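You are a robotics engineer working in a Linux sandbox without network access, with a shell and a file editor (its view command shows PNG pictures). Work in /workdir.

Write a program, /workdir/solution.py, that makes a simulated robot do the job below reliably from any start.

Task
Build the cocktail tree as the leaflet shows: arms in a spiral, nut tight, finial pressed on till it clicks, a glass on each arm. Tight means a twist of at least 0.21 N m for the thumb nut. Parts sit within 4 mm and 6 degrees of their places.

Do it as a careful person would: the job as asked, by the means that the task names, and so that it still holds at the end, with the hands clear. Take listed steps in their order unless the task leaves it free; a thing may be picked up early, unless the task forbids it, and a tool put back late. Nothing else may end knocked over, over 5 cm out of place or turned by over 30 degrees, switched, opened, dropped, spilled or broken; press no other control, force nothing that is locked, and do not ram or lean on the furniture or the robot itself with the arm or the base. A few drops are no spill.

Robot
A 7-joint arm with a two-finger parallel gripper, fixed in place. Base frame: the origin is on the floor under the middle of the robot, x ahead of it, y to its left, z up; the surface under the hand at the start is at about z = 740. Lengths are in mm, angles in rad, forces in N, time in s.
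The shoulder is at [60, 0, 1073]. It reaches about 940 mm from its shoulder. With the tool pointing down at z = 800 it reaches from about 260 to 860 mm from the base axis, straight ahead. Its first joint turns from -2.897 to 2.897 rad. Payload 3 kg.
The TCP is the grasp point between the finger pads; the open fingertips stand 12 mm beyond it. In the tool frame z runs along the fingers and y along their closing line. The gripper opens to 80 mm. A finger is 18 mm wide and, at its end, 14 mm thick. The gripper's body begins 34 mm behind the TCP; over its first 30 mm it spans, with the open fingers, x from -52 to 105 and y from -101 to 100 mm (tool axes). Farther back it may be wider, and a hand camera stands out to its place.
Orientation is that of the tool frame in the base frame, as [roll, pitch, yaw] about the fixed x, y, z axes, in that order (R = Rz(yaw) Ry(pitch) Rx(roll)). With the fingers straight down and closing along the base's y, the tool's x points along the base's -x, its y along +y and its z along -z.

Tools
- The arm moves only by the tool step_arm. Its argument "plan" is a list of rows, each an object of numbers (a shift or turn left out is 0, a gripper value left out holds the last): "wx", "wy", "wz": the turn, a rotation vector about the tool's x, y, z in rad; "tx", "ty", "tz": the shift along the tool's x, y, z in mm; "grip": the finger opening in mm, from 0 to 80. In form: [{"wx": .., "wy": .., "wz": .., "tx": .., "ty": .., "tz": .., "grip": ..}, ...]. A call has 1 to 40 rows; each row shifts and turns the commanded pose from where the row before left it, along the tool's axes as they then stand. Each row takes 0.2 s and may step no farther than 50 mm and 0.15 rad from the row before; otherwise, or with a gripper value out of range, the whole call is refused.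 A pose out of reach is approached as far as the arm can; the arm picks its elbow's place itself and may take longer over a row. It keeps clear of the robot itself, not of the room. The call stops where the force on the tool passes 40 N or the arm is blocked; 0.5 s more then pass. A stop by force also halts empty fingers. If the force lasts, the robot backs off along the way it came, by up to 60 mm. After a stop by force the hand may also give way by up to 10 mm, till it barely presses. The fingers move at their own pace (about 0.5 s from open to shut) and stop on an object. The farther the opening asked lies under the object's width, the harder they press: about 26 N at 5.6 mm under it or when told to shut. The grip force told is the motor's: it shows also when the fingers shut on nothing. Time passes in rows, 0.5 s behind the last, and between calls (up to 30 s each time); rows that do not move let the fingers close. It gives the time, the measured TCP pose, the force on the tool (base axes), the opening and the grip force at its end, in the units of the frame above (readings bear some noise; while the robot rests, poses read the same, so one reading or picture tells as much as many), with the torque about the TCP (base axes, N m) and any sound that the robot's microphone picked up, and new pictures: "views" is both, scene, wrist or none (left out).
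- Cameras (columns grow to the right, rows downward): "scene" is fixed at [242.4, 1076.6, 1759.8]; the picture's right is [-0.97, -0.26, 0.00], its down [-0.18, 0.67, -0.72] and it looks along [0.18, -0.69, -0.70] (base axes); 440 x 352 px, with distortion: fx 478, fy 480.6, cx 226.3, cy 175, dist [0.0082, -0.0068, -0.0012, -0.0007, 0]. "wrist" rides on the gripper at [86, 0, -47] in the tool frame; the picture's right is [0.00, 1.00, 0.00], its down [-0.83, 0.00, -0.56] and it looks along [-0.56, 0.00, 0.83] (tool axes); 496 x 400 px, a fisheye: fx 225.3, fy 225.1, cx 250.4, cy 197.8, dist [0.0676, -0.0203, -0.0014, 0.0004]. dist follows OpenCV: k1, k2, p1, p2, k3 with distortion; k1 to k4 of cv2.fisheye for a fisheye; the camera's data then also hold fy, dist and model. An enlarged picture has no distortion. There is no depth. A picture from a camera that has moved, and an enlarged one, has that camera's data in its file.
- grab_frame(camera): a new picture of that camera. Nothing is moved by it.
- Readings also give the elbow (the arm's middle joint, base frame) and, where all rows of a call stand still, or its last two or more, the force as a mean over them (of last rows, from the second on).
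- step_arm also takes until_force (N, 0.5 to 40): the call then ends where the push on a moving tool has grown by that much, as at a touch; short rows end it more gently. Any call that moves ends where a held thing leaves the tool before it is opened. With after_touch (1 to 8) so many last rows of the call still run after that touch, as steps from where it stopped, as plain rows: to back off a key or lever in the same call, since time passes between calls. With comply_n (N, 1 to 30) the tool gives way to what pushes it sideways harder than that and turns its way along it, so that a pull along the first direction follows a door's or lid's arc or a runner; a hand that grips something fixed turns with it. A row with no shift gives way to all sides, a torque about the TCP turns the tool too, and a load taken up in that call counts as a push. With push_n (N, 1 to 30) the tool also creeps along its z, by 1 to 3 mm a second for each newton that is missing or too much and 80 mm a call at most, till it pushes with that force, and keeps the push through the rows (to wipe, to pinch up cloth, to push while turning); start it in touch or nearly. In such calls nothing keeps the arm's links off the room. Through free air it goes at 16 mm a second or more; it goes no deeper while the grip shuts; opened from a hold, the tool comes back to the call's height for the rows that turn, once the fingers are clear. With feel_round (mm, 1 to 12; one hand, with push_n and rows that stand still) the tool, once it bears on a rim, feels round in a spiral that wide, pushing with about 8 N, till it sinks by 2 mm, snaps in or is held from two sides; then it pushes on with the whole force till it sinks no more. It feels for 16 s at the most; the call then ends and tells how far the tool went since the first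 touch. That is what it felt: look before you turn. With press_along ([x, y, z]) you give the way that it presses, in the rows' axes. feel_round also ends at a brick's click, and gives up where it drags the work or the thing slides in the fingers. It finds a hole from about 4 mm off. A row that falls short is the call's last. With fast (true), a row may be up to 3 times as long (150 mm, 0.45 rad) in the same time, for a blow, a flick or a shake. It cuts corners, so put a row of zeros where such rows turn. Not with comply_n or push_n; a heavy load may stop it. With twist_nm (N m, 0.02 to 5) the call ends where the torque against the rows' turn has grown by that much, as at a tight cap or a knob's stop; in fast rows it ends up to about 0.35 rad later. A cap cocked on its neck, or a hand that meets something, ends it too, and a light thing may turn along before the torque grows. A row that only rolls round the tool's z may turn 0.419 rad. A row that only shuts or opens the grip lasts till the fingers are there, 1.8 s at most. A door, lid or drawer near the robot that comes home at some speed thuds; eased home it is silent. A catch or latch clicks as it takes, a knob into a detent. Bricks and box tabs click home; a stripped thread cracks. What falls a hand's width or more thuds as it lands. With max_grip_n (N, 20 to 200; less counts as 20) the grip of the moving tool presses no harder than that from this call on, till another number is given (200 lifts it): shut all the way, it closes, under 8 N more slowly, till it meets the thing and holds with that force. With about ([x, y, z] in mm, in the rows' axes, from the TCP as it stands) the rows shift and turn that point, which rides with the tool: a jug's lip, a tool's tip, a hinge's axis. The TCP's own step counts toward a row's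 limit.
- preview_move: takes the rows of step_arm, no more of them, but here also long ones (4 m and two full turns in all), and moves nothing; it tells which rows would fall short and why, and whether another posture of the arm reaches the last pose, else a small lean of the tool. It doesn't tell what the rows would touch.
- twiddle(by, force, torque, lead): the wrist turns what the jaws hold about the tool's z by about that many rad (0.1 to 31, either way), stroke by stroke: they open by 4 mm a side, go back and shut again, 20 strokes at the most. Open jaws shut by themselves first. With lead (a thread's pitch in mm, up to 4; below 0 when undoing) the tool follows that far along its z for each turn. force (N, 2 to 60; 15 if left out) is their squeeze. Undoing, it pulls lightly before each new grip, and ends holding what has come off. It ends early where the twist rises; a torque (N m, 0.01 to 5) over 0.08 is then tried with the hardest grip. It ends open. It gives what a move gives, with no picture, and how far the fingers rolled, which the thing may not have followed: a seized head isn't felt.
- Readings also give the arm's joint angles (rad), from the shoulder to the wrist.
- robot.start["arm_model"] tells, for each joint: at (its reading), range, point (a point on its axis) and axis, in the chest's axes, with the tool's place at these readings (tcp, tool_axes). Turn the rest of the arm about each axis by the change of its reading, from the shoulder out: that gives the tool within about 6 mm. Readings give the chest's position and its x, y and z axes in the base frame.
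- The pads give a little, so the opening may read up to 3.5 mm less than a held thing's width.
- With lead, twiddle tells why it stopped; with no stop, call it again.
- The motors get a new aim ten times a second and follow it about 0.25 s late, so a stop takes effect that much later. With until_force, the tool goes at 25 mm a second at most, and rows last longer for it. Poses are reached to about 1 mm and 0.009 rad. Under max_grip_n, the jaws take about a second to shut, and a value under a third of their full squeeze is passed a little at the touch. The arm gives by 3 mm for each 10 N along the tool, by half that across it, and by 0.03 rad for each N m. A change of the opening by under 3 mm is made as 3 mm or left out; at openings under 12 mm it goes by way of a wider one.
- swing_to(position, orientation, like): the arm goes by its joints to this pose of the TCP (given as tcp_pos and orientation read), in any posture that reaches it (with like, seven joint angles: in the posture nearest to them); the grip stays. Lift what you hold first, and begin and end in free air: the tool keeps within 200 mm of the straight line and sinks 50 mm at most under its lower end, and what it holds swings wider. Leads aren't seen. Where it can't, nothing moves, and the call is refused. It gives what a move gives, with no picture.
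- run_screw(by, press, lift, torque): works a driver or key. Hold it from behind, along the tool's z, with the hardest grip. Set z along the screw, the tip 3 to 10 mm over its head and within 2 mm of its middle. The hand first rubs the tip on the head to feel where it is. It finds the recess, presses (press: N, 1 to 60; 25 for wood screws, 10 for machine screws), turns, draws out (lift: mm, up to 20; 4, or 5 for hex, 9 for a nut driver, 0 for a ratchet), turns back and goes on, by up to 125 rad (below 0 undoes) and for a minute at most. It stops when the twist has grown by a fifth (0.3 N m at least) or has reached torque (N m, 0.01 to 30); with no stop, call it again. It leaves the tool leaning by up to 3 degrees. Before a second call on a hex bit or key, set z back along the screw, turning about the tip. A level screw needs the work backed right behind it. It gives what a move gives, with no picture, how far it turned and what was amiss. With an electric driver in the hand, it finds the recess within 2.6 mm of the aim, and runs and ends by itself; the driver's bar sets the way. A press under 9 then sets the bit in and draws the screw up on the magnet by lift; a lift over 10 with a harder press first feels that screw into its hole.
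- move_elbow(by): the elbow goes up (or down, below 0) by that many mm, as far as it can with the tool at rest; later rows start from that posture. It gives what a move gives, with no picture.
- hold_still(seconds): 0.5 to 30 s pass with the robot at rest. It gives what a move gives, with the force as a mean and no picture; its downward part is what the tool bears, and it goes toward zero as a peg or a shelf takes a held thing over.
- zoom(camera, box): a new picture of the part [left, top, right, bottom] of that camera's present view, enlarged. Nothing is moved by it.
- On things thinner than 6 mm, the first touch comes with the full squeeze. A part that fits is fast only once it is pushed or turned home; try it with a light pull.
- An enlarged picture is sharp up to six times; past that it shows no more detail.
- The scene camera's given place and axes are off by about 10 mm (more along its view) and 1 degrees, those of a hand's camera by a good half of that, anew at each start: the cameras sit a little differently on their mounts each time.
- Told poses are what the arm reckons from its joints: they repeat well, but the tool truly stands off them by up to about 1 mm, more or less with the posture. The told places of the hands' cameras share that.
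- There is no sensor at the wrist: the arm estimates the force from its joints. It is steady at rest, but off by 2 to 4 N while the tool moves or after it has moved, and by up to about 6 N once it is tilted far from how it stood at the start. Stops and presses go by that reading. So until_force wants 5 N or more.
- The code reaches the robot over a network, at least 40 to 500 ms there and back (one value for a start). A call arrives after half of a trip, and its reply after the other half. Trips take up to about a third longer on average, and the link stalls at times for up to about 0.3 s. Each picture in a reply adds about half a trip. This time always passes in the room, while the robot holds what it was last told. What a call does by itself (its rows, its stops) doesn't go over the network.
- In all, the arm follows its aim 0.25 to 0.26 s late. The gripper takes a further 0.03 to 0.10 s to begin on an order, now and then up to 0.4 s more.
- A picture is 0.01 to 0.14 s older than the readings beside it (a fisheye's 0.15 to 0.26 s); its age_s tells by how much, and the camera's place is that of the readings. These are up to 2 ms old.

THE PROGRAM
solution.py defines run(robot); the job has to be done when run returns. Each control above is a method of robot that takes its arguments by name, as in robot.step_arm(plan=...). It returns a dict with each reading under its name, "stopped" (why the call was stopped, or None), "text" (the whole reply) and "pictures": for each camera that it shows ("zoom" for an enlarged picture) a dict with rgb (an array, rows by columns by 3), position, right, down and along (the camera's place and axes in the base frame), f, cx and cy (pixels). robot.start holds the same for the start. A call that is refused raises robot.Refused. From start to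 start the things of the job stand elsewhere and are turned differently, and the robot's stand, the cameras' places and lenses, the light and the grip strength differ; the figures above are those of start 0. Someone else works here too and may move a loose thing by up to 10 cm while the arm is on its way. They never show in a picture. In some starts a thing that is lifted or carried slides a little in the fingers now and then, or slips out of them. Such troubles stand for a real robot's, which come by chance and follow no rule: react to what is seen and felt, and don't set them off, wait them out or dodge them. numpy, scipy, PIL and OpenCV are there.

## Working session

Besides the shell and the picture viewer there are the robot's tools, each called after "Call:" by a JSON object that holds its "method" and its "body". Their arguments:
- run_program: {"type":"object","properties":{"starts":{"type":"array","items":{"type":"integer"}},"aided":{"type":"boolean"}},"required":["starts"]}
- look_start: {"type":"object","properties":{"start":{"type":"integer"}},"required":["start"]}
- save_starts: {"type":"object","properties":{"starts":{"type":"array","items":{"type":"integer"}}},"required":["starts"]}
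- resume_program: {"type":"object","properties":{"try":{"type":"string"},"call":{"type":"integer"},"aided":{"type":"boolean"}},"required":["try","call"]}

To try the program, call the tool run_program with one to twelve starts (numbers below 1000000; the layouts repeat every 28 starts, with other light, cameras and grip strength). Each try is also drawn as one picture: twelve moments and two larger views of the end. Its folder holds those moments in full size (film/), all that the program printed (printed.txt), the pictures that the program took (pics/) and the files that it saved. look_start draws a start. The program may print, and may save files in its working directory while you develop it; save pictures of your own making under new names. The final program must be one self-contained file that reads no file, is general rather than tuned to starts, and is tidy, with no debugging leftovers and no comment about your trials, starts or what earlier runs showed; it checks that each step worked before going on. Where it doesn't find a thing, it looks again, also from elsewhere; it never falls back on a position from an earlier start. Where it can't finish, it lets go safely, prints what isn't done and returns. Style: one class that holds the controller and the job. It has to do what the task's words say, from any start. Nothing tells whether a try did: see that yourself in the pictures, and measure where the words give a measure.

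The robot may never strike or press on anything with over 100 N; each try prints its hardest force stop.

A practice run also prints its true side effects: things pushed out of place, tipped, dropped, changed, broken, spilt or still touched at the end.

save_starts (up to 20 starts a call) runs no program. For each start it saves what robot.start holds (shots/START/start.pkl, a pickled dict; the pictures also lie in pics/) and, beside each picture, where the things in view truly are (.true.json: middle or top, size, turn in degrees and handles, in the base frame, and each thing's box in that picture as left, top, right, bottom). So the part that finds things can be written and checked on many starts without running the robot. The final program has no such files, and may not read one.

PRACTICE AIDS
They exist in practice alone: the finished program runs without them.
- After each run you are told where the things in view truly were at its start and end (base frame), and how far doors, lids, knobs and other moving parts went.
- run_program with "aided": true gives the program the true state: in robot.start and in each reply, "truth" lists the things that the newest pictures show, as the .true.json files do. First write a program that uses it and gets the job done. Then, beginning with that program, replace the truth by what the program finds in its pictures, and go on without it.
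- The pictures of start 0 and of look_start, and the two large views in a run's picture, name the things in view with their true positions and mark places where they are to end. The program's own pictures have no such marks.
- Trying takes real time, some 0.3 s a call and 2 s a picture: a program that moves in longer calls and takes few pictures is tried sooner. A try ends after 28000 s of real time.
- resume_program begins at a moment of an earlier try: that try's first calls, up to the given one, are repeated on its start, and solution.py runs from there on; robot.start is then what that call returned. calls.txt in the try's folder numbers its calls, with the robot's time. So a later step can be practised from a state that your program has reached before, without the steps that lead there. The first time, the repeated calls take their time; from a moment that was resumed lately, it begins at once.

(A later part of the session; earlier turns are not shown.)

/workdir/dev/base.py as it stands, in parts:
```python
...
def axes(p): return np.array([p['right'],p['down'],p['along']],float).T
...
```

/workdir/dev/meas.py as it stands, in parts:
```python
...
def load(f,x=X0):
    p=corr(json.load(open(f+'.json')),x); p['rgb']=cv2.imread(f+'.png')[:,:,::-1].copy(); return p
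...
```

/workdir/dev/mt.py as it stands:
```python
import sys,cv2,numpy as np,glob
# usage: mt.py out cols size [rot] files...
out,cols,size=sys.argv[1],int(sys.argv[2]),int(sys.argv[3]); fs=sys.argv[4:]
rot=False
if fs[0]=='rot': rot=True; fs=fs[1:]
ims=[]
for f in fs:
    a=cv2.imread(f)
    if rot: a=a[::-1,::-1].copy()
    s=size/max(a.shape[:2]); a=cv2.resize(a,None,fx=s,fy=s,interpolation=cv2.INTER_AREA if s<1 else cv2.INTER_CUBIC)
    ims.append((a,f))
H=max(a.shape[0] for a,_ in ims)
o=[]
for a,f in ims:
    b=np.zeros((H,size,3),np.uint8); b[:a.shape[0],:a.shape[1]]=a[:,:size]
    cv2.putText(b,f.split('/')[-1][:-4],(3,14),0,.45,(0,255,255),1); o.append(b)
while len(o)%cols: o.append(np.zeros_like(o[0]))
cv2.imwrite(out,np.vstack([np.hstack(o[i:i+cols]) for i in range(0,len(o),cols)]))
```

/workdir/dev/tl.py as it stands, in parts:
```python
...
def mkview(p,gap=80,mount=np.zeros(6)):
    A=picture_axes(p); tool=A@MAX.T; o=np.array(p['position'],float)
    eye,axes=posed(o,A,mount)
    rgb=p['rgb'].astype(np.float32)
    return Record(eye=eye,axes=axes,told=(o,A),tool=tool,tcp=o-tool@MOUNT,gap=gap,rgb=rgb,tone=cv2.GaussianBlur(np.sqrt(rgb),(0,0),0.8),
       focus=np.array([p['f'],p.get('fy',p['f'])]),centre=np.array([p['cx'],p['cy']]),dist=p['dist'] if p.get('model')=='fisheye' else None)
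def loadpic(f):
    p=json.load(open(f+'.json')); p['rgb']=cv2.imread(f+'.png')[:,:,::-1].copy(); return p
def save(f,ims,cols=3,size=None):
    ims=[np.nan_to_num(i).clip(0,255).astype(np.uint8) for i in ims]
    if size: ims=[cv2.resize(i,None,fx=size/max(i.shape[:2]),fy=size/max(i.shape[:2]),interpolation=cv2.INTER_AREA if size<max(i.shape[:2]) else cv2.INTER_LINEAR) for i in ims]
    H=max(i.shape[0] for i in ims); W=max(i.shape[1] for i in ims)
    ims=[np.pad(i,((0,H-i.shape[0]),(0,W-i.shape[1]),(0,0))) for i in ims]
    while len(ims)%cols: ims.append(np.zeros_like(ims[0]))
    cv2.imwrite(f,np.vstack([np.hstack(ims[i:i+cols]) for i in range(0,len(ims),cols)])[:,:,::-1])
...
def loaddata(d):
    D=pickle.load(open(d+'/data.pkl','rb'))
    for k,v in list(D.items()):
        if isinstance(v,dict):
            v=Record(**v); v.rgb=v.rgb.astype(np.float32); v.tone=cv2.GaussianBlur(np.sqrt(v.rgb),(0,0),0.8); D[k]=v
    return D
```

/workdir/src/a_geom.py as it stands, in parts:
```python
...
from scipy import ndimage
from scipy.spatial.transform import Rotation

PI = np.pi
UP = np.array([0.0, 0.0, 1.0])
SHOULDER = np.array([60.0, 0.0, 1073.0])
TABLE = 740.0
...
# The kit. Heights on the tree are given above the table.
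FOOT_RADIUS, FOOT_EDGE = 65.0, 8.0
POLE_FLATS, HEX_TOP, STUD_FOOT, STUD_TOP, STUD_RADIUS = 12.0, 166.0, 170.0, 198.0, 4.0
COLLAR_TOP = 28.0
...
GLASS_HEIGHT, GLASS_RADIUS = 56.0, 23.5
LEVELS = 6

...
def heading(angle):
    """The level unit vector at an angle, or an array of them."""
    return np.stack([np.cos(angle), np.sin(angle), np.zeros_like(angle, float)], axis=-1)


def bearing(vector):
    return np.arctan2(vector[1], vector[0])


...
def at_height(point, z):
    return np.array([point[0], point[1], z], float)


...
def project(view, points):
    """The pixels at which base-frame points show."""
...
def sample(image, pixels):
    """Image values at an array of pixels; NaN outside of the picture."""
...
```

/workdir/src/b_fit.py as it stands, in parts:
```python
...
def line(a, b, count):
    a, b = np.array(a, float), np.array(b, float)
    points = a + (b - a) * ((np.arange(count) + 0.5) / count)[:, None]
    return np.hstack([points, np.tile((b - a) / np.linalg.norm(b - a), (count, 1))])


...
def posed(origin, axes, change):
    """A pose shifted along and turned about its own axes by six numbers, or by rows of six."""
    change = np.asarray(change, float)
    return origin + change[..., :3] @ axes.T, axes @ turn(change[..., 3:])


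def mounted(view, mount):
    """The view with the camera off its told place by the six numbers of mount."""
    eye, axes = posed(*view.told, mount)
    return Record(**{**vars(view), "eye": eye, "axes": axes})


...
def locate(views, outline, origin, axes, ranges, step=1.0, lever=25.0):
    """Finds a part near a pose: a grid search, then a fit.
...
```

View /workdir/v/m.png

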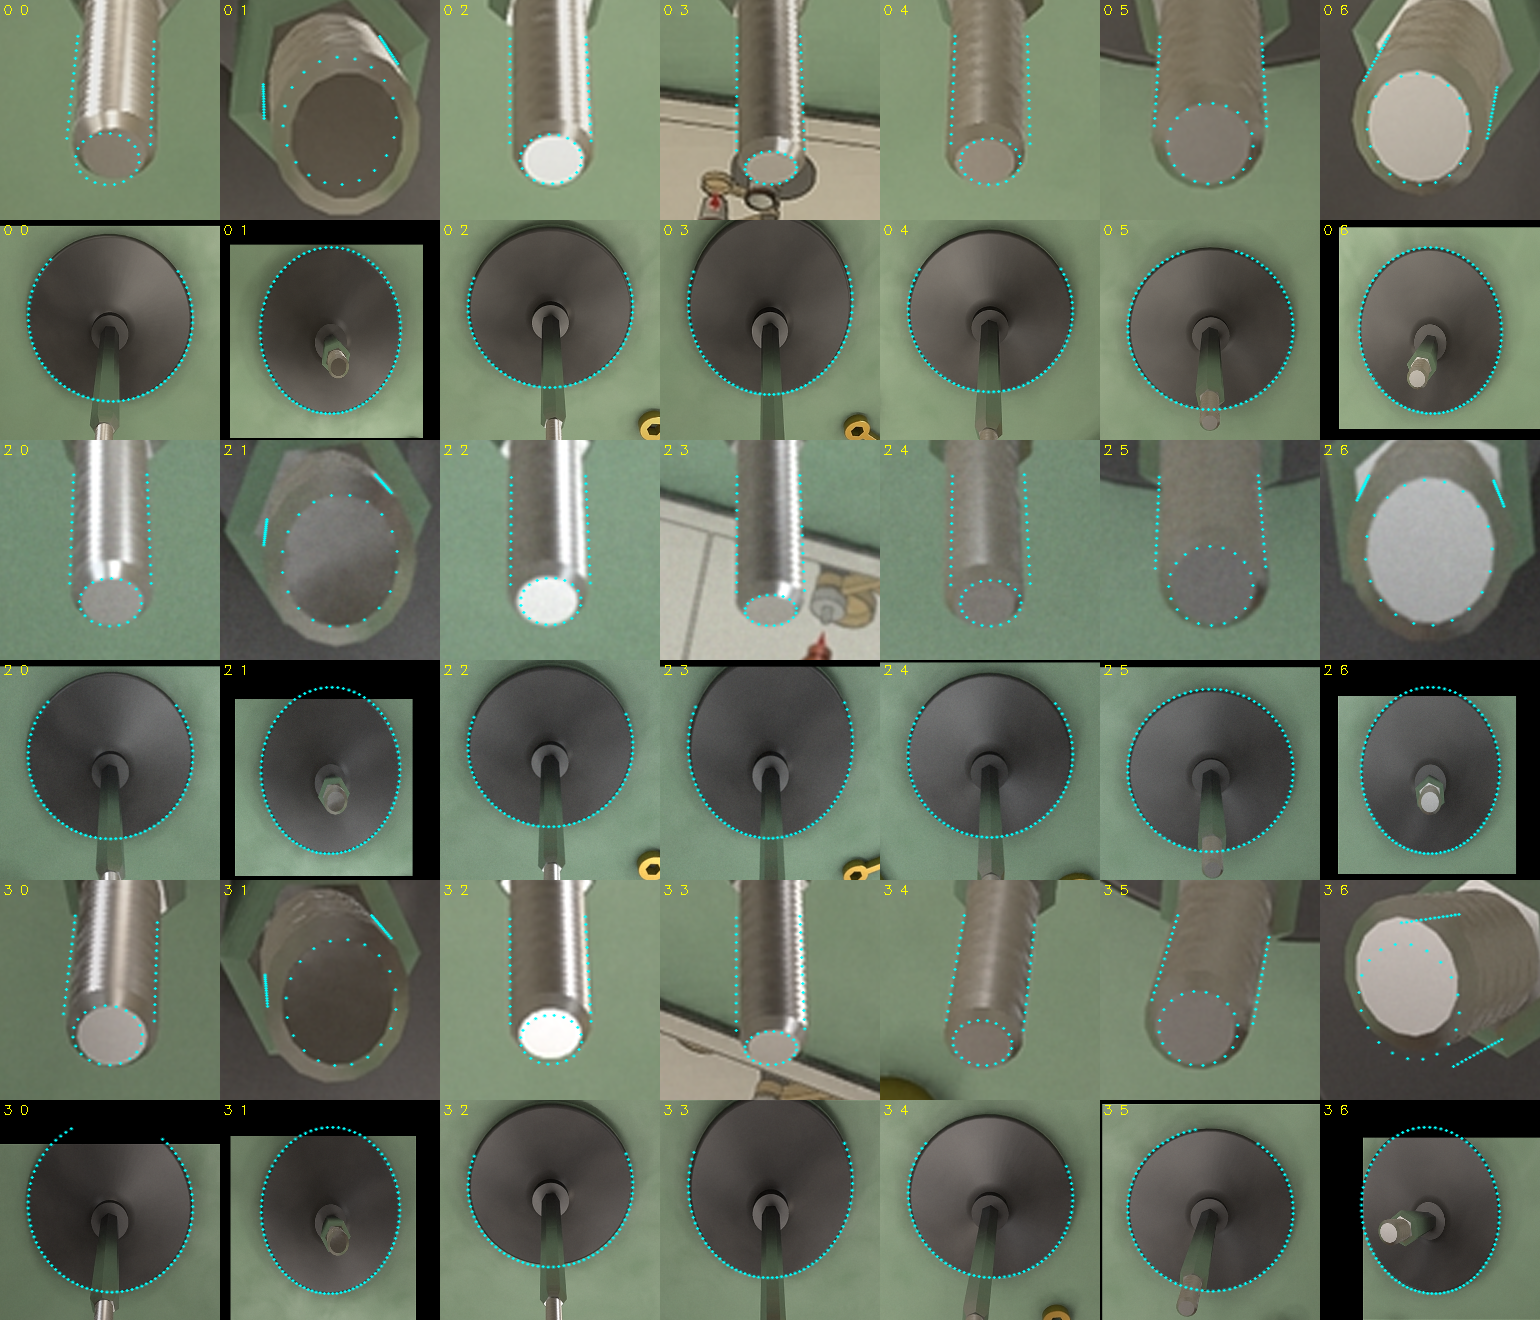

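```bash
cd /workdir && grep -h -A3 "cocktail tree foot" shots/*/pics/*.true.json | python3 -c "
import sys,json
for l in sys.stdin.read().replace('}{\"time','}\n{\"time').split('\n'):
    if not l.strip() or l.startswith('--'): continue
    for t in json.loads(l)['things']:
        if 'foot' in t['name'] or 'finial' in t['name'] or 'nut' in t['name']: print(t)
" | sort | uniq | head -20; python3 - <<'EOF'
import json,glob
seen=set()
for f in sorted(glob.glob('/workdir/shots/*/pics/*.true.json')):
    for t in json.load(open(f))['things']:
        if t['name'] in('peach finial','thumb nut'):
            k=(f.split('/')[3],t['name'])
            if k not in seen: seen.add(k); print(k,t['centre'],t['size'],t['yaw'],t['tilt'],t['foot_top_z'])
EOF
cat > t.py <<'EOF'
exec(open('dev/tl.py').read())
import time
from scipy.optimize import least_squares
I=np.eye(3)
ims=[]; M=[]
for s in (0,1,2,3,9,17):
    D=loaddata(f'runs/010_start{s}'); V=[D[f'cal{i}'] for i in range(7)]; foot=D['foot']
    own=[locate([v],foot_outline,foot,I,[25,25,14,0,0,0],step=4.0) for v in V]
    st=[locate([v],stud_outline,o.origin,I,[5,5,3,0,0,0],step=1.0) for v,o in zip(V,own)]
    M.append([(v,(o.origin+8*UP-v.eye)@v.axes,(t.origin+198*UP-v.eye)@v.axes,t.share) for v,o,t in zip(V,own,st)])
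def res(x):
    r=[]
    for k,m in enumerate(M):
        y=x[3+8*k:11+8*k]
        for v,a,b,sh in m:
            e,A=posed(*v.told,y[:6])
            r.append((e+A@a*(1+x[2])-[y[6],y[7],740+x[0]])/[.7,.7,1])
            d=A@b/np.linalg.norm(b); w=np.array([y[6],y[7],740+x[1]])-e
            r.append((w-d*(w@d))/.5)
        r+= [y[:3]/6,y[3:6]/.006]
    return np.concatenate(r)
x0=np.r_[8,198,0,np.concatenate([np.r_[np.zeros(6),(m[0][0].eye+m[0][0].axes@m[0][1])[:2]] for m in M])]
S=least_squares(res,x0,loss='soft_l1'); x=S.x
print(x[:3]*[1,1,65],np.sqrt(np.diag(np.linalg.inv(S.jac.T@S.jac)))[:11]*[1,1,65,1,1,1,1e3,1e3,1e3,1,1]); print(x[3:].reshape(-1,8)*[1,1,1,1e3,1e3,1e3,1,1])
print(res(x).reshape(6,-1)[:3,:42].reshape(-1,6)*[.7,.7,1,.5,.5,.5])
EOF
python3 t.py
```

```text
[ 11.3  199.27  -0.12] [0.84 0.49 0.17 0.47 0.55 0.53 2.06 2.28 2.82 0.21 0.19]
[[   2.96    2.13   -9.34    0.71    5.93   -1.59  507.2   -25.15]
 [  -8.01   -1.06   -6.98  -10.49   -0.89   -2.65  426.95  341.68]
 [  -1.05   -2.85   10.64   -1.65   -9.83    0.67  543.07   81.99]
 [   9.1     6.51    2.98   -8.01    1.89   -6.54  542.27 -276.55]
 [   4.3     4.02    4.07    2.12   -9.7     0.06  508.64   46.44]
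 [  -0.33   -2.3    -1.59    1.09    0.15    2.78  476.98  341.92]]
[[-0.53  0.14  0.1  -0.29 -0.25  0.23]
 [-0.14  0.12  0.12 -0.39 -0.21 -0.05]
 [-0.22 -0.2  -0.15 -0.   -0.   -0.  ]
 [-0.05 -0.46 -0.03  0.06  0.19  0.07]
 [-0.06  0.35  0.36 -0.45 -0.06 -0.03]
 [-0.49  0.08 -0.01 -0.08  0.01  0.01]
 [-0.54 -0.25  0.24  0.05  0.22  0.03]
 [-0.12  0.08 -0.08  0.   -0.13  0.09]
 [-0.16 -0.13 -0.47 -0.06 -0.12 -0.02]
 [-0.17 -0.02 -0.22  0.06 -0.08 -0.01]
 [ 0.09 -0.12 -0.01 -0.26  0.31  0.03]
 [-0.08  0.31 -0.   -0.04 -0.15 -0.03]
 [-0.03 -0.03 -0.02  0.21 -0.1  -0.08]
 [ 0.21 -0.22  0.12 -0.06  0.26 -0.04]
 [ 0.3   0.31 -0.4  -0.41  0.02 -0.03]
 [ 0.07  0.    0.07  2.12  0.08  0.1 ]
 [-0.5  -0.15 -0.17  0.01  0.24  0.04]
 [ 0.72  0.27  0.21 -0.13  0.2  -0.12]
 [ 0.53  0.6   0.36 -0.58 -0.2  -0.01]
 [-0.71 -0.43 -0.14  0.45 -0.05 -0.08]
 [ 0.04 -0.05 -0.12  0.22 -0.08 -0.02]]
```

```bash
cd /workdir && sed -i 's/^FOOT_RADIUS, FOOT_EDGE = 65.0, 8.0/FOOT_RADIUS, FOOT_EDGE = 65.0, 12.0/; s/= 12.0, 166.0, 170.0, 198.0, 4.0/= 12.0, 168.0, 172.0, 200.0, 4.0/' src/a_geom.py && python3 - <<'EOF'
import re
s=open('/workdir/src/a_geom.py').read()
s=s.replace("from scipy.spatial","from scipy.optimize import least_squares\nfrom scipy.spatial")
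open('/workdir/src/a_geom.py','w').write(s)
EOF
cat >> src/b_fit.py <<'EOF'


def fit_mount(views, foot):
    """The camera's offset on its mount and the foot's place, from pictures of the bare foot.

    Also gives how many of the pictures agree with both.
    """
    sightings = []
    for view in views:
        rim = locate([view], foot_outline, foot, LEVEL, [28, 28, 16, 0, 0, 0], 4.0)
        if rim.share > 0.5:
            stud = locate([view], stud_outline, rim.origin, LEVEL, [5, 5, 3, 0, 0, 0])
            points = np.array([rim.origin + FOOT_EDGE * UP, stud.origin + STUD_TOP * UP])
            sightings.append((view, (points - view.eye) @ view.axes))

    def misses(numbers):
        place, rows = at_height(numbers[6:], TABLE), []
        for view, (rim, stud) in sightings:
            eye, axes = posed(*view.told, numbers[:6])
            to_stud = np.cross(axes @ stud, place + STUD_TOP * UP - eye) / np.linalg.norm(stud)
            rows.append(np.r_[eye + axes @ rim - place - FOOT_EDGE * UP, 1.5 * to_stud] / 0.7)
        return np.reshape(rows, (-1, 6))

    spread = np.repeat([10.0, 0.01], 3)
    numbers = least_squares(lambda n: np.r_[misses(n).ravel(), n[:6] / spread], np.r_[np.zeros(6), foot[:2]],
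                            loss="soft_l1", x_scale=np.r_[spread, 10, 10]).x
    return numbers[:6], at_height(numbers[6:], TABLE), int(np.sum(np.abs(misses(numbers)).max(1, initial=0) < 3))
EOF
sed -i 's/^UP = np.array(\[0.0, 0.0, 1.0\])/UP = np.array([0.0, 0.0, 1.0])\nLEVEL = np.eye(3)/; s/^LEVELS = 6/TIERS = 6/' src/a_geom.py
cat >> dev/tl.py <<'EOF'
def rect(v,O,u,w,half,n=500,grid=5):
    O,u,w=map(lambda a:np.array(a,float),(O,u,w))
    g=(np.arange(n)-(n-1)/2)*2*half/n
    U,W=np.meshgrid(g,-g); im=np.nan_to_num(sample(v.rgb,project(v,O+U[...,None]*u+W[...,None]*w))).astype(np.uint8)
    ov=im.copy()
    for t in np.arange(-int(half/grid)*grid,half,grid):
        k=int(round((n-1)/2+t*n/2/half)); col=(255,0,0) if t==0 else (0,255,255)
        cv2.line(ov,(k,0),(k,n),col,1); cv2.line(ov,(0,k),(n,k),col,1)
    return cv2.addWeighted(im,.8,ov,.2,0)
def side(v,O,half,n=500,grid=5):
    d=np.array(O)-v.eye; u=np.array([d[1],-d[0],0]); return rect(v,O,u/np.linalg.norm(u),UP,half,n,grid)
def top(v,O,half,n=500,grid=5): return rect(v,O,[1,0,0],[0,1,0],half,n,grid)
EOF
cat > t.py <<'EOF'
exec(open('dev/tl.py').read())
ims=[]; C={}
for s in (0,1,2,3,9,17):
    D=loaddata(f'runs/010_start{s}'); V=[D[f'cal{i}'] for i in range(7)]; foot=D['foot']
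    m,f,n=fit_mount(V,foot); C[s]=(m,f); print(s,m*[1,1,1,1e3,1e3,1e3],f,n)
    for sub in ([0,1,2,4,6],[0,2,4,6],[0,1,4,6]):
        m2,f2,n=fit_mount([V[i] for i in sub],foot); print('   ',(m2-m)*[1,1,1,1e3,1e3,1e3],f2-f,n)
    V=[mounted(v,m) for v in V]
    for i in (1,6,5):
        t=locate([V[i]],stud_outline,f,LEVEL,[2,2,0,0,0,0])
        out=[]
        for dz in (-4,-2,0,2,4):
            h=locate([V[i]],hexagon_outline,t.origin+dz*UP,LEVEL,[.3,.3,0,0,0,.55],step=.5,lever=7); out.append((np.degrees(bearing(h.axes[:,0]))%60,h.share))
        print('   hex',i,np.array(out).ravel())
    if s in (0,2):
        for i in (3,2):
            t=locate([V[i]],stud_outline,f,LEVEL,[2,2,0,0,0,0]); ims.append(side(V[i],t.origin+180*UP,25,400))
        for i in (1,6):
            t=locate([V[i]],stud_outline,f,LEVEL,[2,2,0,0,0,0]); ims.append(top(V[i],t.origin+168*UP,15,400))
pickle.dump(C,open('dev/cal.pkl','wb'))
save('v/m.png',ims,4)
EOF
python3 t.py
```

```text
0 [  2.93   2.64 -10.38   0.8    6.4   -2.21] [507.17 -25.07 740.  ] 7
    [-0.24 -0.04 -0.01 -0.31  1.36 -1.8 ] [0.11 0.   0.  ] 5
    [-0.39  0.12  0.05  0.43  2.23 -3.23] [0.1  0.08 0.  ] 4
    [-0.21  0.06  0.08  0.38  1.29 -2.17] [ 0.12 -0.    0.  ] 4
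   hex 1 [14.59  0.78 13.83  0.83 13.44  0.83 13.71  0.92 13.1   0.84]
   hex 6 [14.83  0.69 14.36  0.75 13.9   0.8  15.29  0.68 15.27  0.58]
   hex 5 [15.02  0.23 10.1   0.37 10.71  0.36 16.08  0.39 13.62  0.42]
1 [ -8.04  -0.56  -8.11 -10.62  -0.66  -3.28] [426.94 341.67 740.  ] 7
    [-0.16 -0.01 -0.04 -0.23  0.46 -0.14] [0.06 0.04 0.  ] 5
    [-0.39 -0.07 -0.02 -0.39  1.72 -1.79] [0.07 0.16 0.  ] 4
    [-0.21  0.05  0.02 -0.02  1.08 -0.7 ] [0.08 0.01 0.  ] 4
   hex 1 [ 0.23  0.81 59.83  0.91 59.7   0.87  0.01  0.87  0.07  0.91]
   hex 6 [ 0.26  0.66 58.83  0.57 59.97  0.71  1.1   0.57  1.38  0.6 ]
   hex 5 [ 2.32  0.65  1.09  0.66  0.48  0.56  0.07  0.6  59.74  0.51]
2 [ -0.95  -2.43   9.57  -1.96 -10.24   0.78] [543.09  82.02 740.  ] 6
    [-0.15  0.06  0.03 -0.28  1.64 -1.85] [0.11 0.03 0.  ] 4
    [-0.53 -0.41 -0.33 -2.2   3.67 -4.3 ] [0.32 0.18 0.  ] 4
    [-0.2   0.25  0.17  1.    1.95 -1.81] [0.13 0.05 0.  ] 3
   hex 1 [21.46  0.45 54.44  0.43 49.47  0.54 48.86  0.55 51.38  0.48]
   hex 6 [13.72  0.64 13.87  0.56 12.79  0.62 10.57  0.64 12.88  0.63]
   hex 5 [15.2   0.43 13.    0.49 15.78  0.57 15.62  0.56 15.61  0.49]
3 [ 9.12  6.94  1.94 -8.27  2.24 -7.2 ] [ 542.29 -276.44  740.  ] 7
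    [-0.14 -0.33 -0.16 -1.81  0.68  0.07] [-0.03 -0.08  0.  ] 5
    [ 0.3   0.29  0.33  0.35 -1.9   3.45] [-0.32 -0.2   0.  ] 4
    [-0.22  0.09  0.24  1.73  0.63  0.91] [ 0.09 -0.13  0.  ] 4
   hex 1 [54.25  0.39 15.57  0.36 29.87  0.61 32.4   0.59 32.17  0.64]
   hex 6 [27.12  0.57 24.76  0.59 33.72  0.56 27.31  0.65 25.65  0.47]
   hex 5 [22.02  0.27 28.61  0.33 26.69  0.51 24.75  0.52 27.52  0.44]
9 [ 4.07  4.    2.63 -0.08 -8.69 -0.59] [508.72  46.52 740.  ] 7
    [-0.02  0.02  0.04 -0.26 -0.03 -0.39] [0.07 0.01 0.  ] 5
    [ 0.03  0.23  0.2   0.48 -0.39  0.37] [ 0.01 -0.01  0.  ] 4
    [-0.1   0.16  0.08  0.92  1.   -1.51] [ 0.16 -0.03  0.  ] 4
   hex 1 [15.02  0.72 14.92  0.86 15.03  0.86 15.28  0.86 15.51  0.86]
   hex 6 [14.7   0.71 14.16  0.71 14.85  0.85 14.82  0.85 14.26  0.89]
   hex 5 [12.93  0.35  8.42  0.39  9.25  0.45 14.59  0.54 12.69  0.43]
17 [-0.32 -1.79 -2.57  1.34  0.1   2.97] [476.94 341.94 740.  ] 7
    [-0.09 -0.15  0.02 -0.77  0.12 -0.61] [0.08 0.04 0.  ] 5
    [-0.47 -0.22  0.11 -1.06  2.13 -3.06] [0.02 0.19 0.  ] 4
    [-0.09 -0.05 -0.   -0.15 -0.17 -0.15] [0.1  0.08 0.  ] 4
   hex 1 [ 0.01  0.74 59.55  0.85 59.78  0.85  0.13  0.94  0.17  0.94]
   hex 6 [ 0.21  0.69 59.9   0.71  0.12  0.85  0.04  0.9  59.85  0.9 ]
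   hex 5 [59.28  0.36 56.07  0.24 54.9   0.46  1.5   0.44 58.17  0.37]
```

View /workdir/v/m.png

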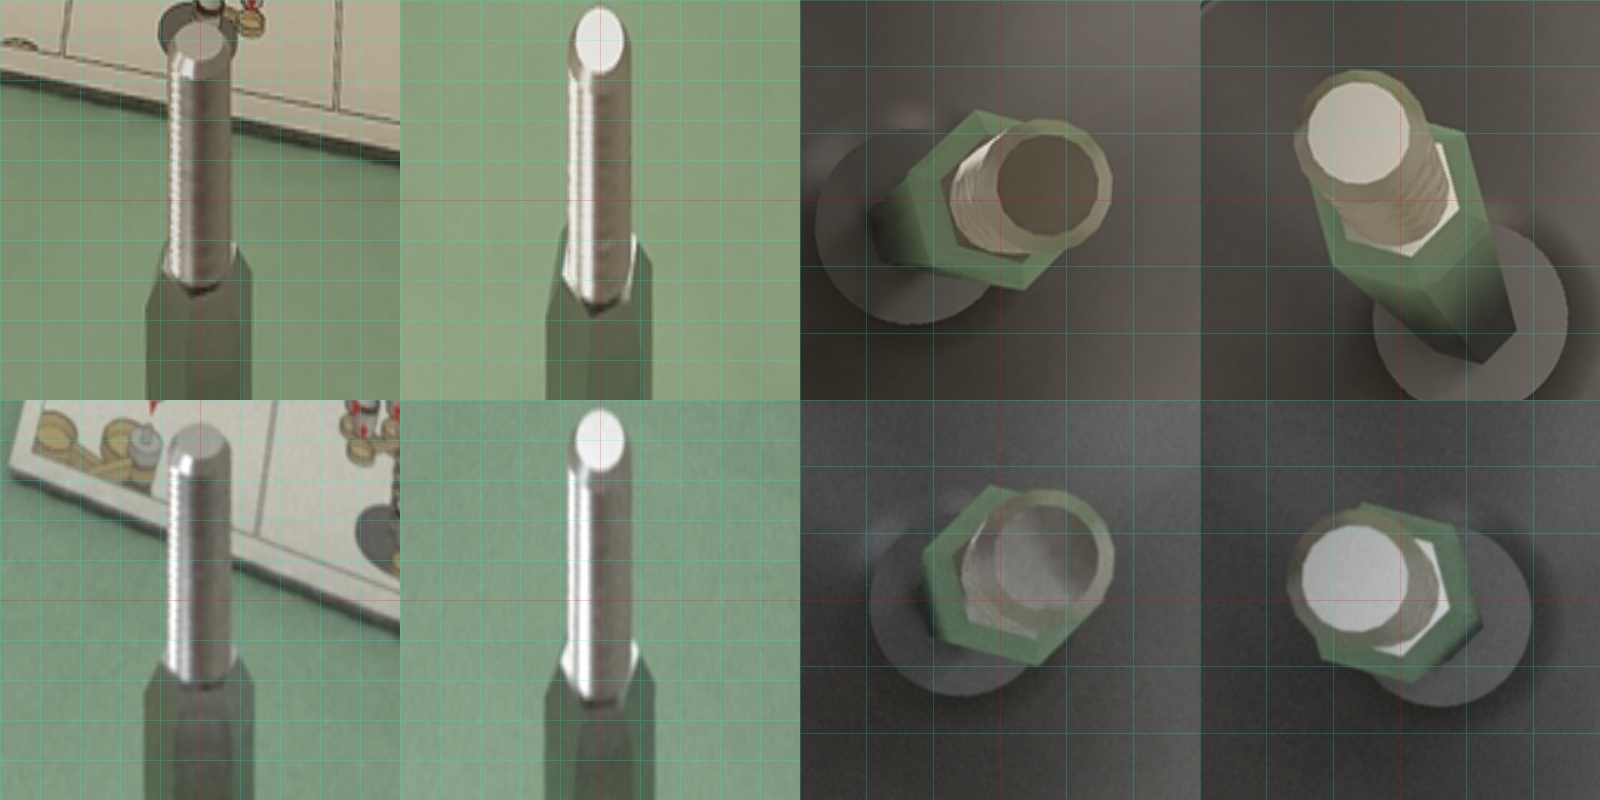

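```bash
cd /workdir && ls runs/005_start0/pics/*.png runs/007_start0/pics/*.png runs/009_start0/pics/*.png | sed 's/runs.//; s/_start0.pics//; s/.png//' | tr '\n' ' '; python3 dev/mt.py v/m.png 5 320 rot runs/005_start0/pics/*zoom.png runs/009_start0/pics/160_zoom.png; python3 dev/mt.py v/m2.png 5 320 rot runs/007_start0/pics/*zoom.png runs/007_start0/pics/*wrist.png
```

```text
005/000_scene 005/000_wrist 005/002_zoom 005/004_zoom 005/007_zoom 005/010_zoom 005/012_zoom 005/015_zoom 005/017_zoom 005/019_zoom 005/022_zoom 005/026_zoom 005/028_zoom 005/033_zoom 005/036_zoom 005/038_zoom 005/041_zoom 007/000_scene 007/000_wrist 007/010_zoom 007/015_zoom 007/016_wrist 007/028_zoom 007/036_zoom 007/052_zoom 009/000_scene 009/000_wrist 009/155_zoom 009/158_zoom 009/160_zoom 009/166_zoom 009/169_zoom 
```

View /workdir/v/m.png

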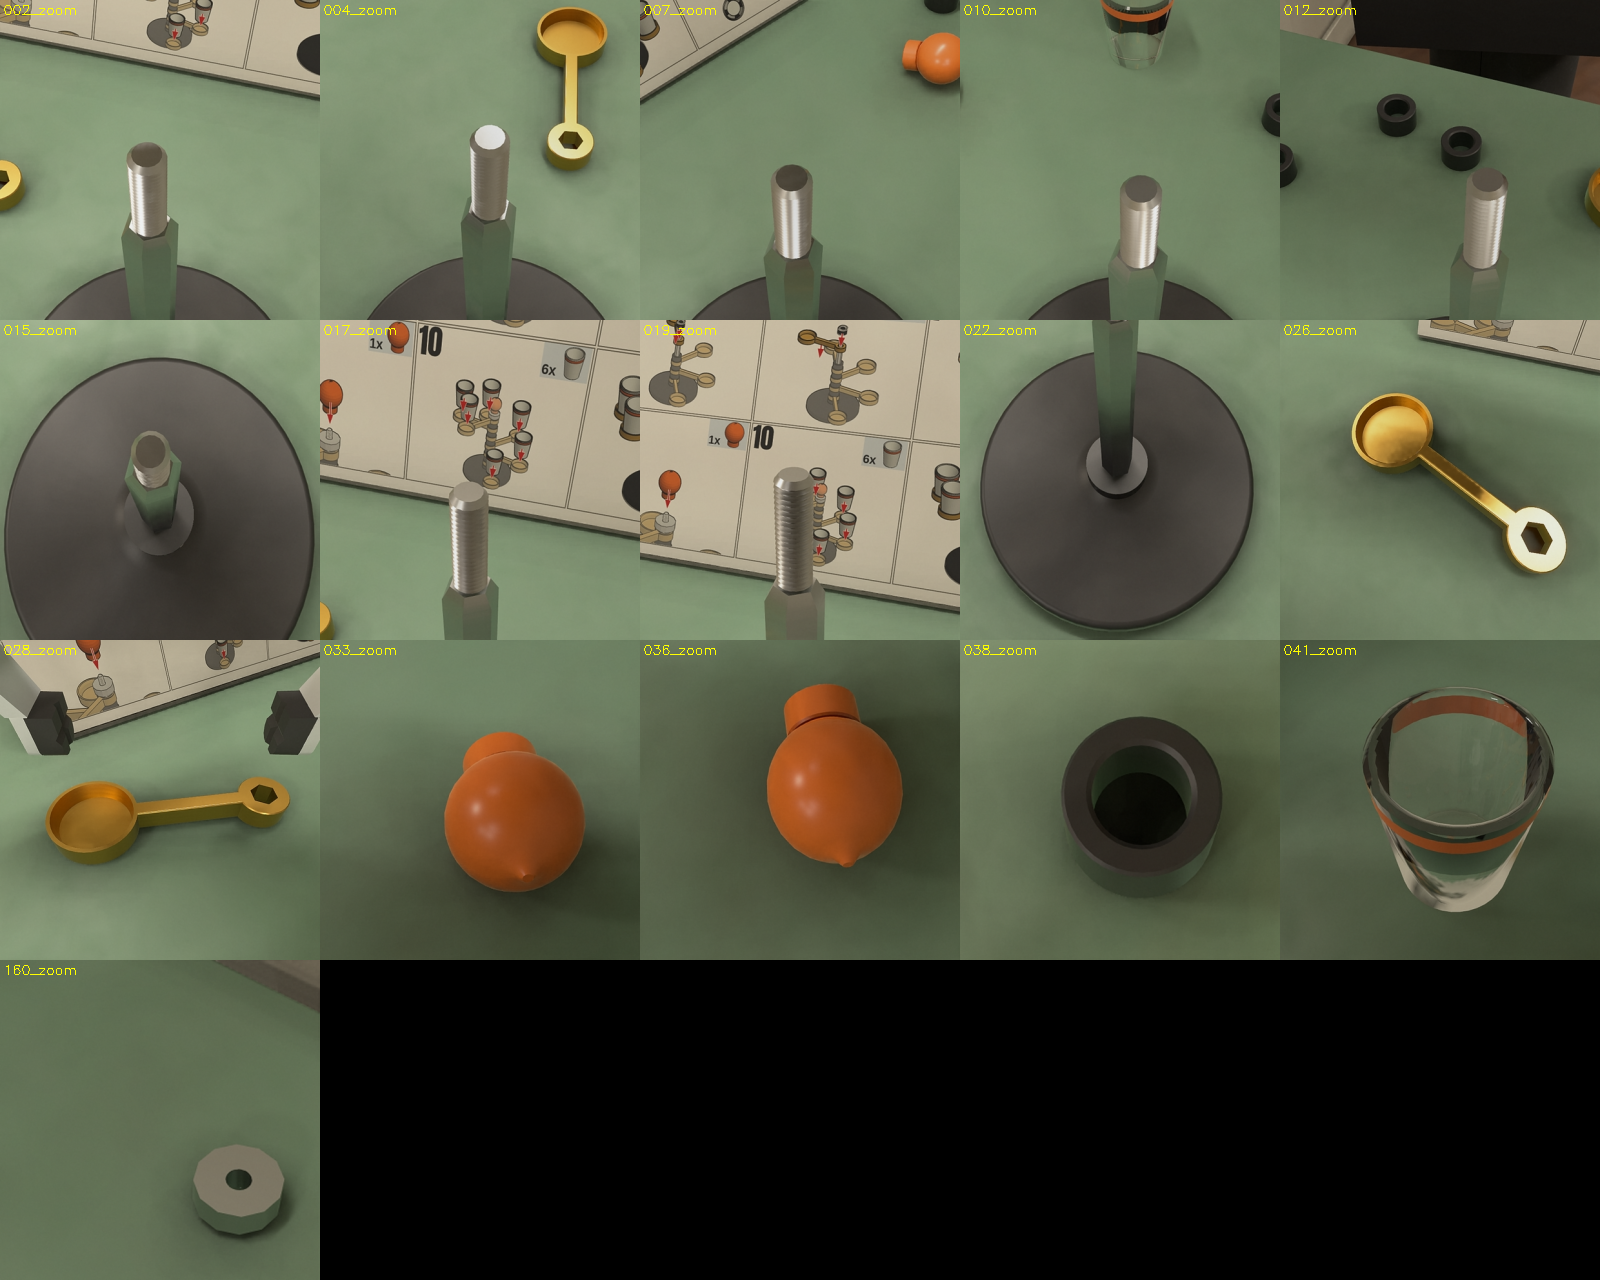

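View /workdir/v/m2.png

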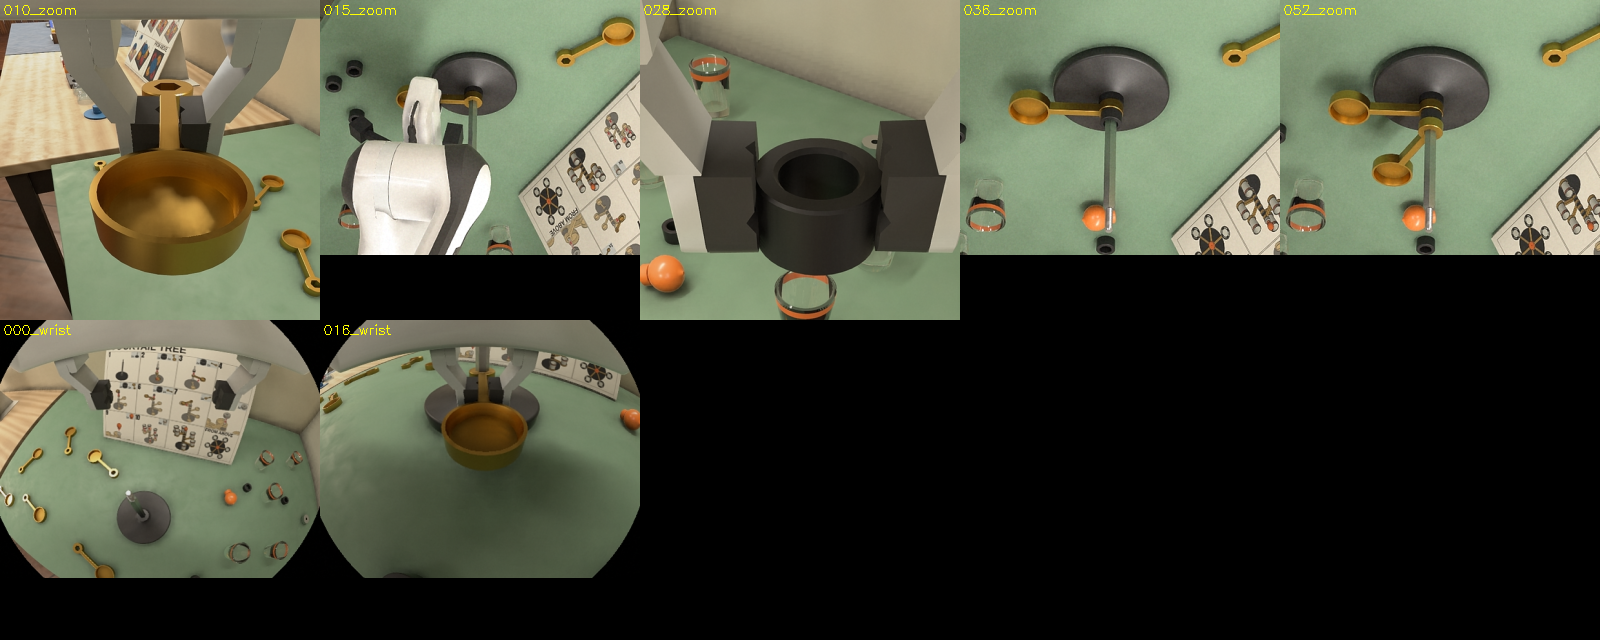

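```bash
cd /workdir && cat > t.py <<'EOF'
exec(open('dev/tl.py').read())
C=pickle.load(open('dev/cal.pkl','rb')); m=C[0][0]
L=lambda f,g=80: mkview(loadpic('runs/'+f.replace('/','_start0/pics/')+'_zoom'),g,m)
def onz(v,uv,z):
    d=v.axes@np.r_[(np.array(uv)-v.centre)/v.focus,1]; return v.eye+d*(z-v.eye[2])/d[2]
a=np.radians(52); hub=np.array([655,105,752.])-49.5*heading(a)
ims=[]
for f in ('005/026','005/028'):
    v=L(f); ims.append(rect(v,hub,heading(a),heading(a+PI/2),20,400)); ims.append(rect(v,hub+90*heading(a),heading(a),heading(a+PI/2),30,400))
v=L('005/028'); ims.append(rect(v,hub+45*heading(a)-3.5*heading(a+PI/2)*np.sign((hub-v.eye)@heading(a+PI/2)),heading(a),UP,40,400))
v=L('005/038'); p=onz(v,np.array([1-181/320,1-155/320])*v.rgb.shape[0],754); print(p); ims.append(top(v,p,15,400))
v=L('009/160'); p=onz(v,np.array([1-238/320,1-220/320])*v.rgb.shape[0],754); print(p); ims.append(top(v,p,20,400))
v=L('005/041'); p=onz(v,np.array([1-178/320,1-115/320])*v.rgb.shape[0],796); print(p); ims.append(top(v,p,30,400)); ims.append(side(v,p-20*UP,45,400))
for f in('005/033','005/036','005/007'):
    v=L(f); ims.append(top(v,[544,-277,755],40,400)); print(v.eye)
save('v/m.png',ims,4)
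EOF
python3 t.py; grep -h -i "finial\|nut" runs/00*/printed.txt | head
```

```text
[ 571.4  -313.01  754.  ]
[ 435.66 -524.48  754.  ]
[ 645.7  -388.58  796.  ]
[ 464.96 -241.65  878.07]
[ 508.32 -241.14  917.15]
[ 473.22   26.45 1035.98]
```

View /workdir/v/m.png

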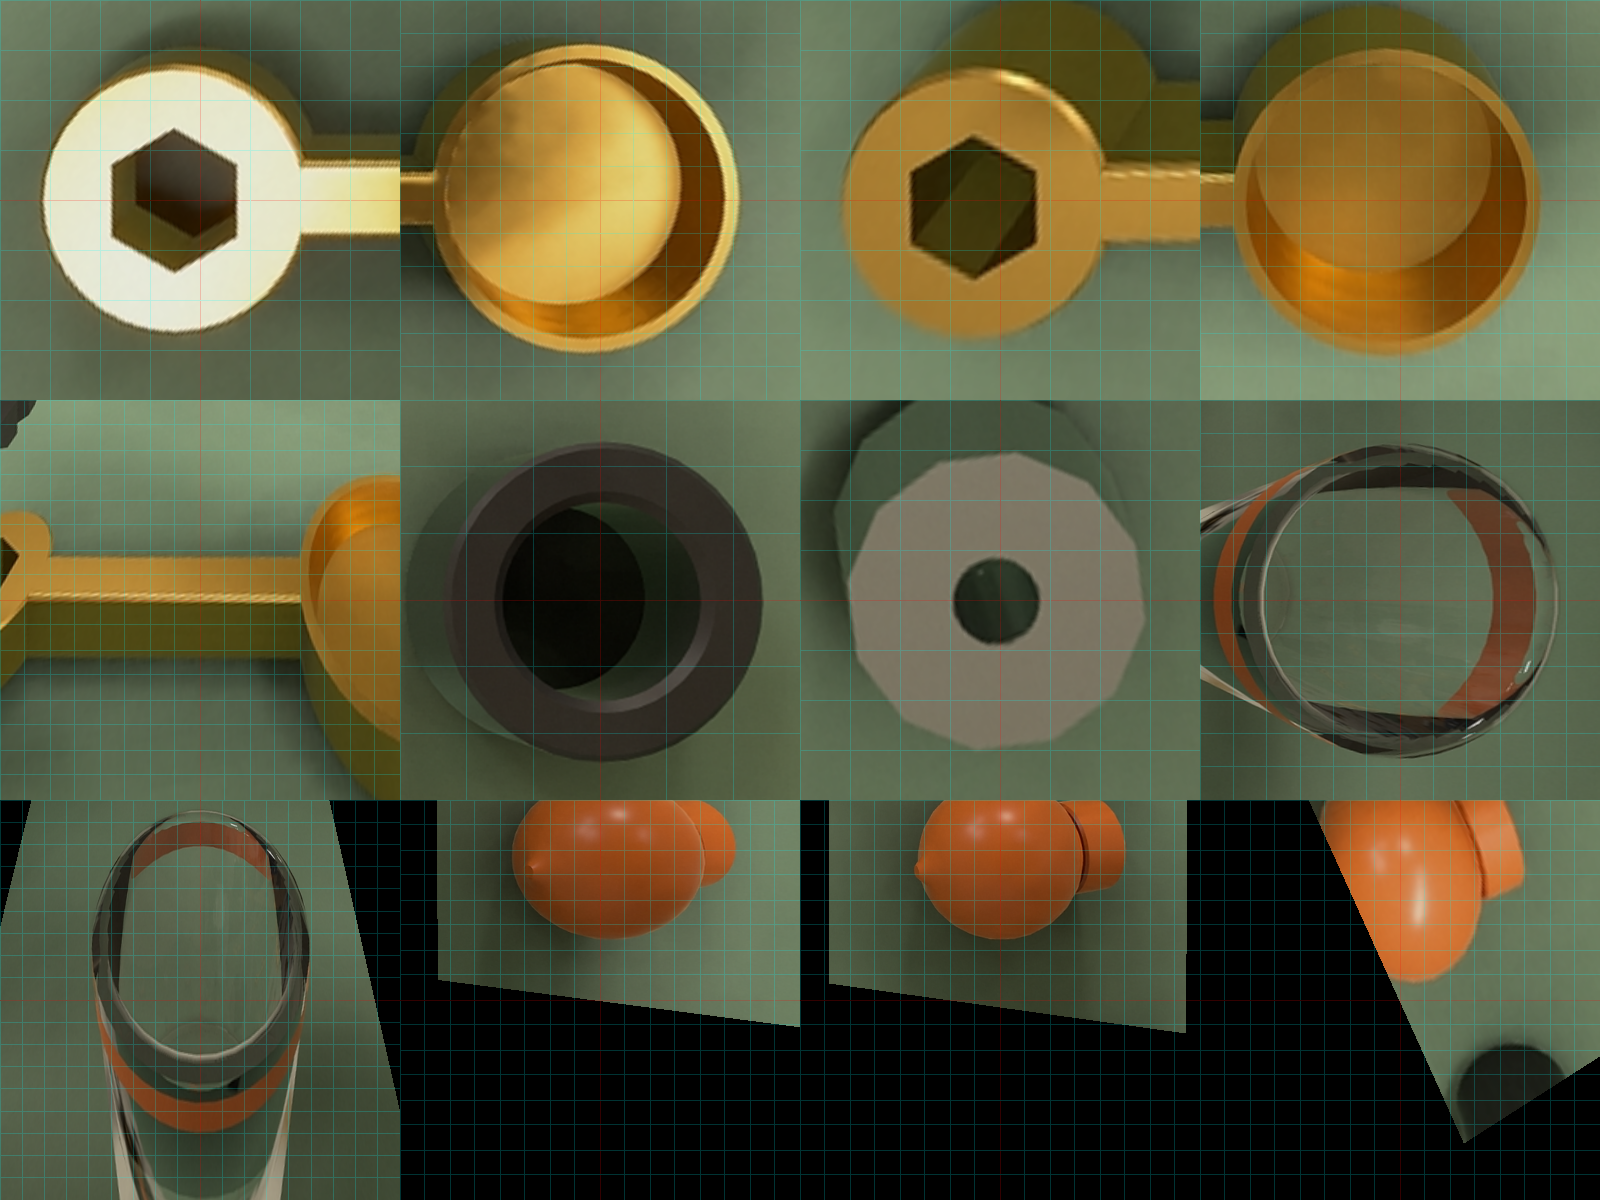

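```bash
cd /workdir && cat > t.py <<'EOF'
exec(open('dev/tl.py').read())
C=pickle.load(open('dev/cal.pkl','rb'))
ims=[]
for s in (0,2,3,17):
    D=loaddata(f'runs/010_start{s}')
    for i in range(4): ims.append(D[f'sur{i}'].rgb[::-1,::-1])
save('v/m.png',ims,4,400)
EOF
python3 t.py
```

```text
(no output)
```

View /workdir/v/m.png

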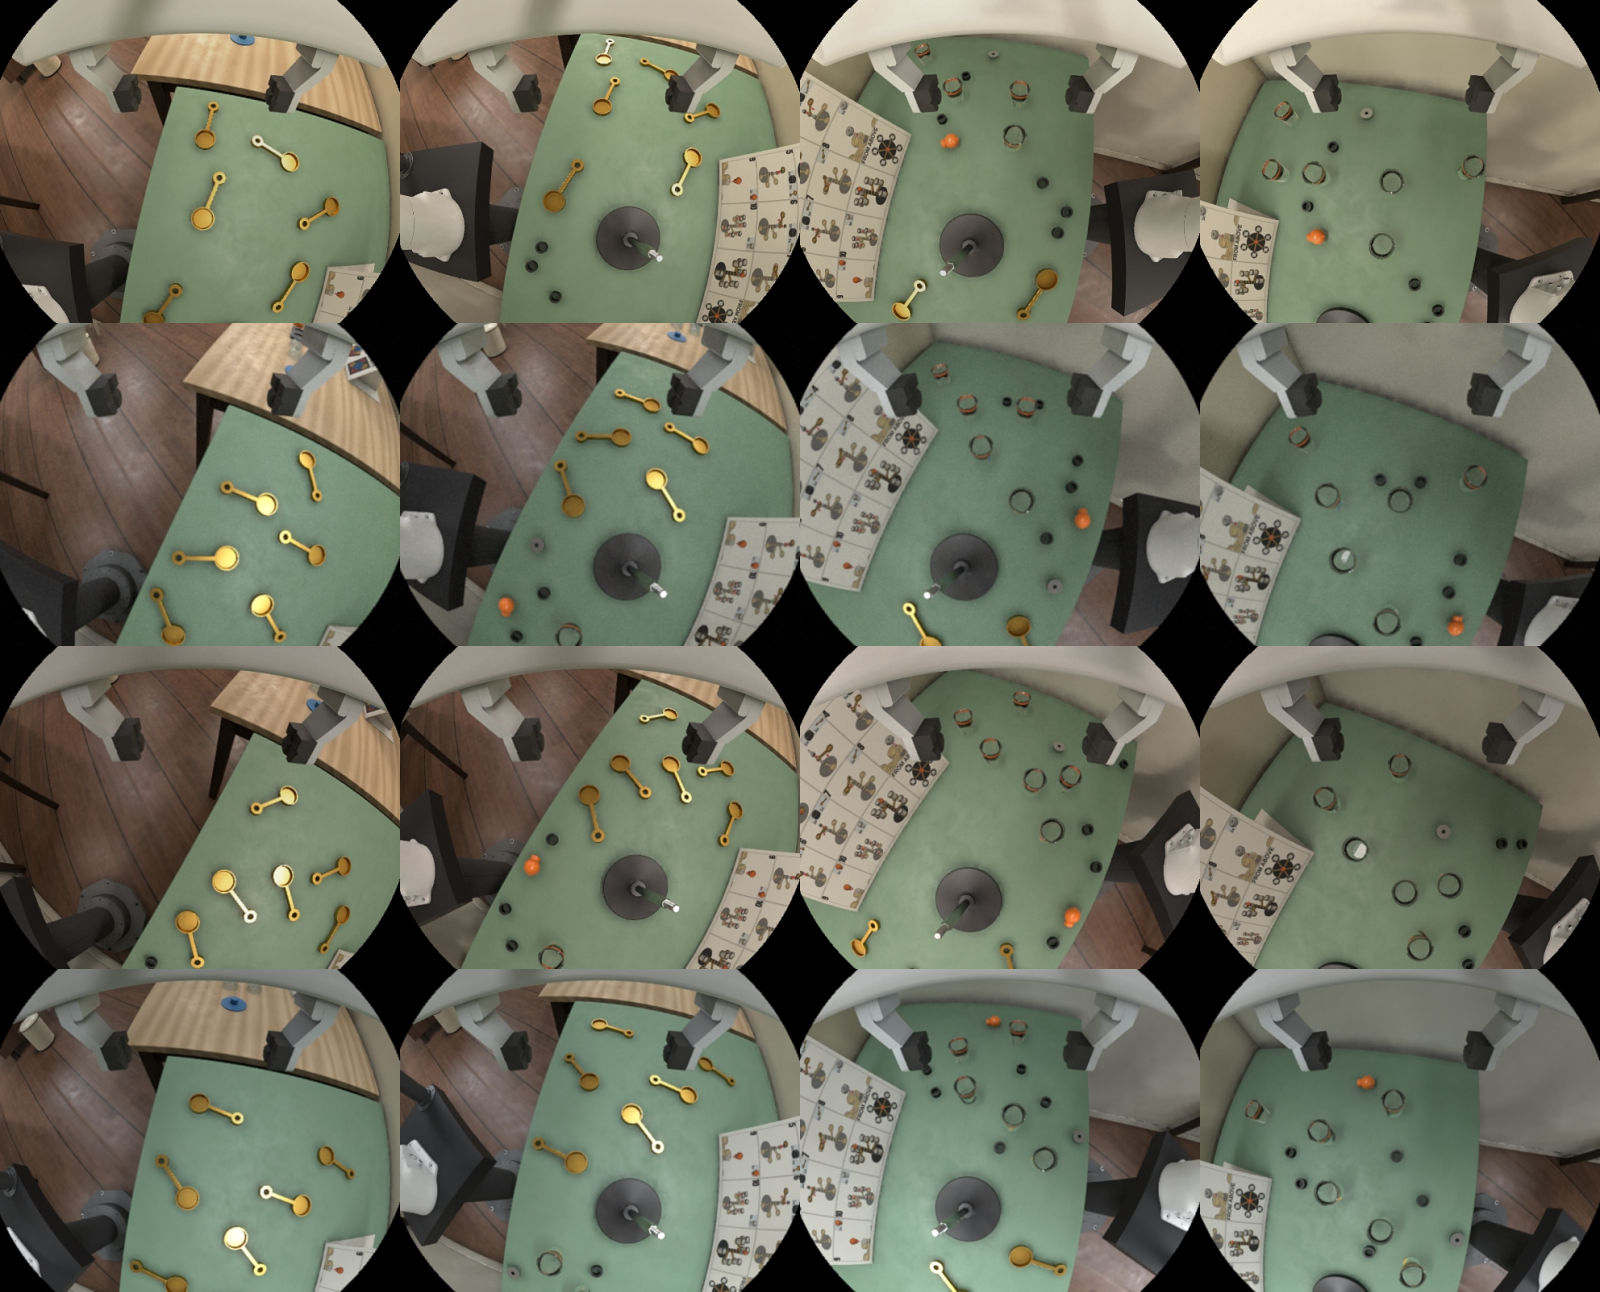

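```bash
cd /workdir && cat > t.py <<'EOF'
exec(open('dev/tl.py').read())
C=pickle.load(open('dev/cal.pkl','rb'))
ims=[]
for s in (0,2,3,17):
    D=loaddata(f'runs/010_start{s}'); m,f=C[s]
    v=mounted(D['sur3'],m)
    O=at_height(v.eye,740)+[0,-150,0]
    ims.append(top(v,O,500,400,100)); O[2]=0
    ims.append(top(v,O,500,400,100))
save('v/m.png',ims,4)
EOF
python3 t.py; python3 dev/mt.py v/m2.png 4 400 shots/{0,2,3,17,5,6,7,8}/pics/000_scene.png
```

```text
(no output)
```

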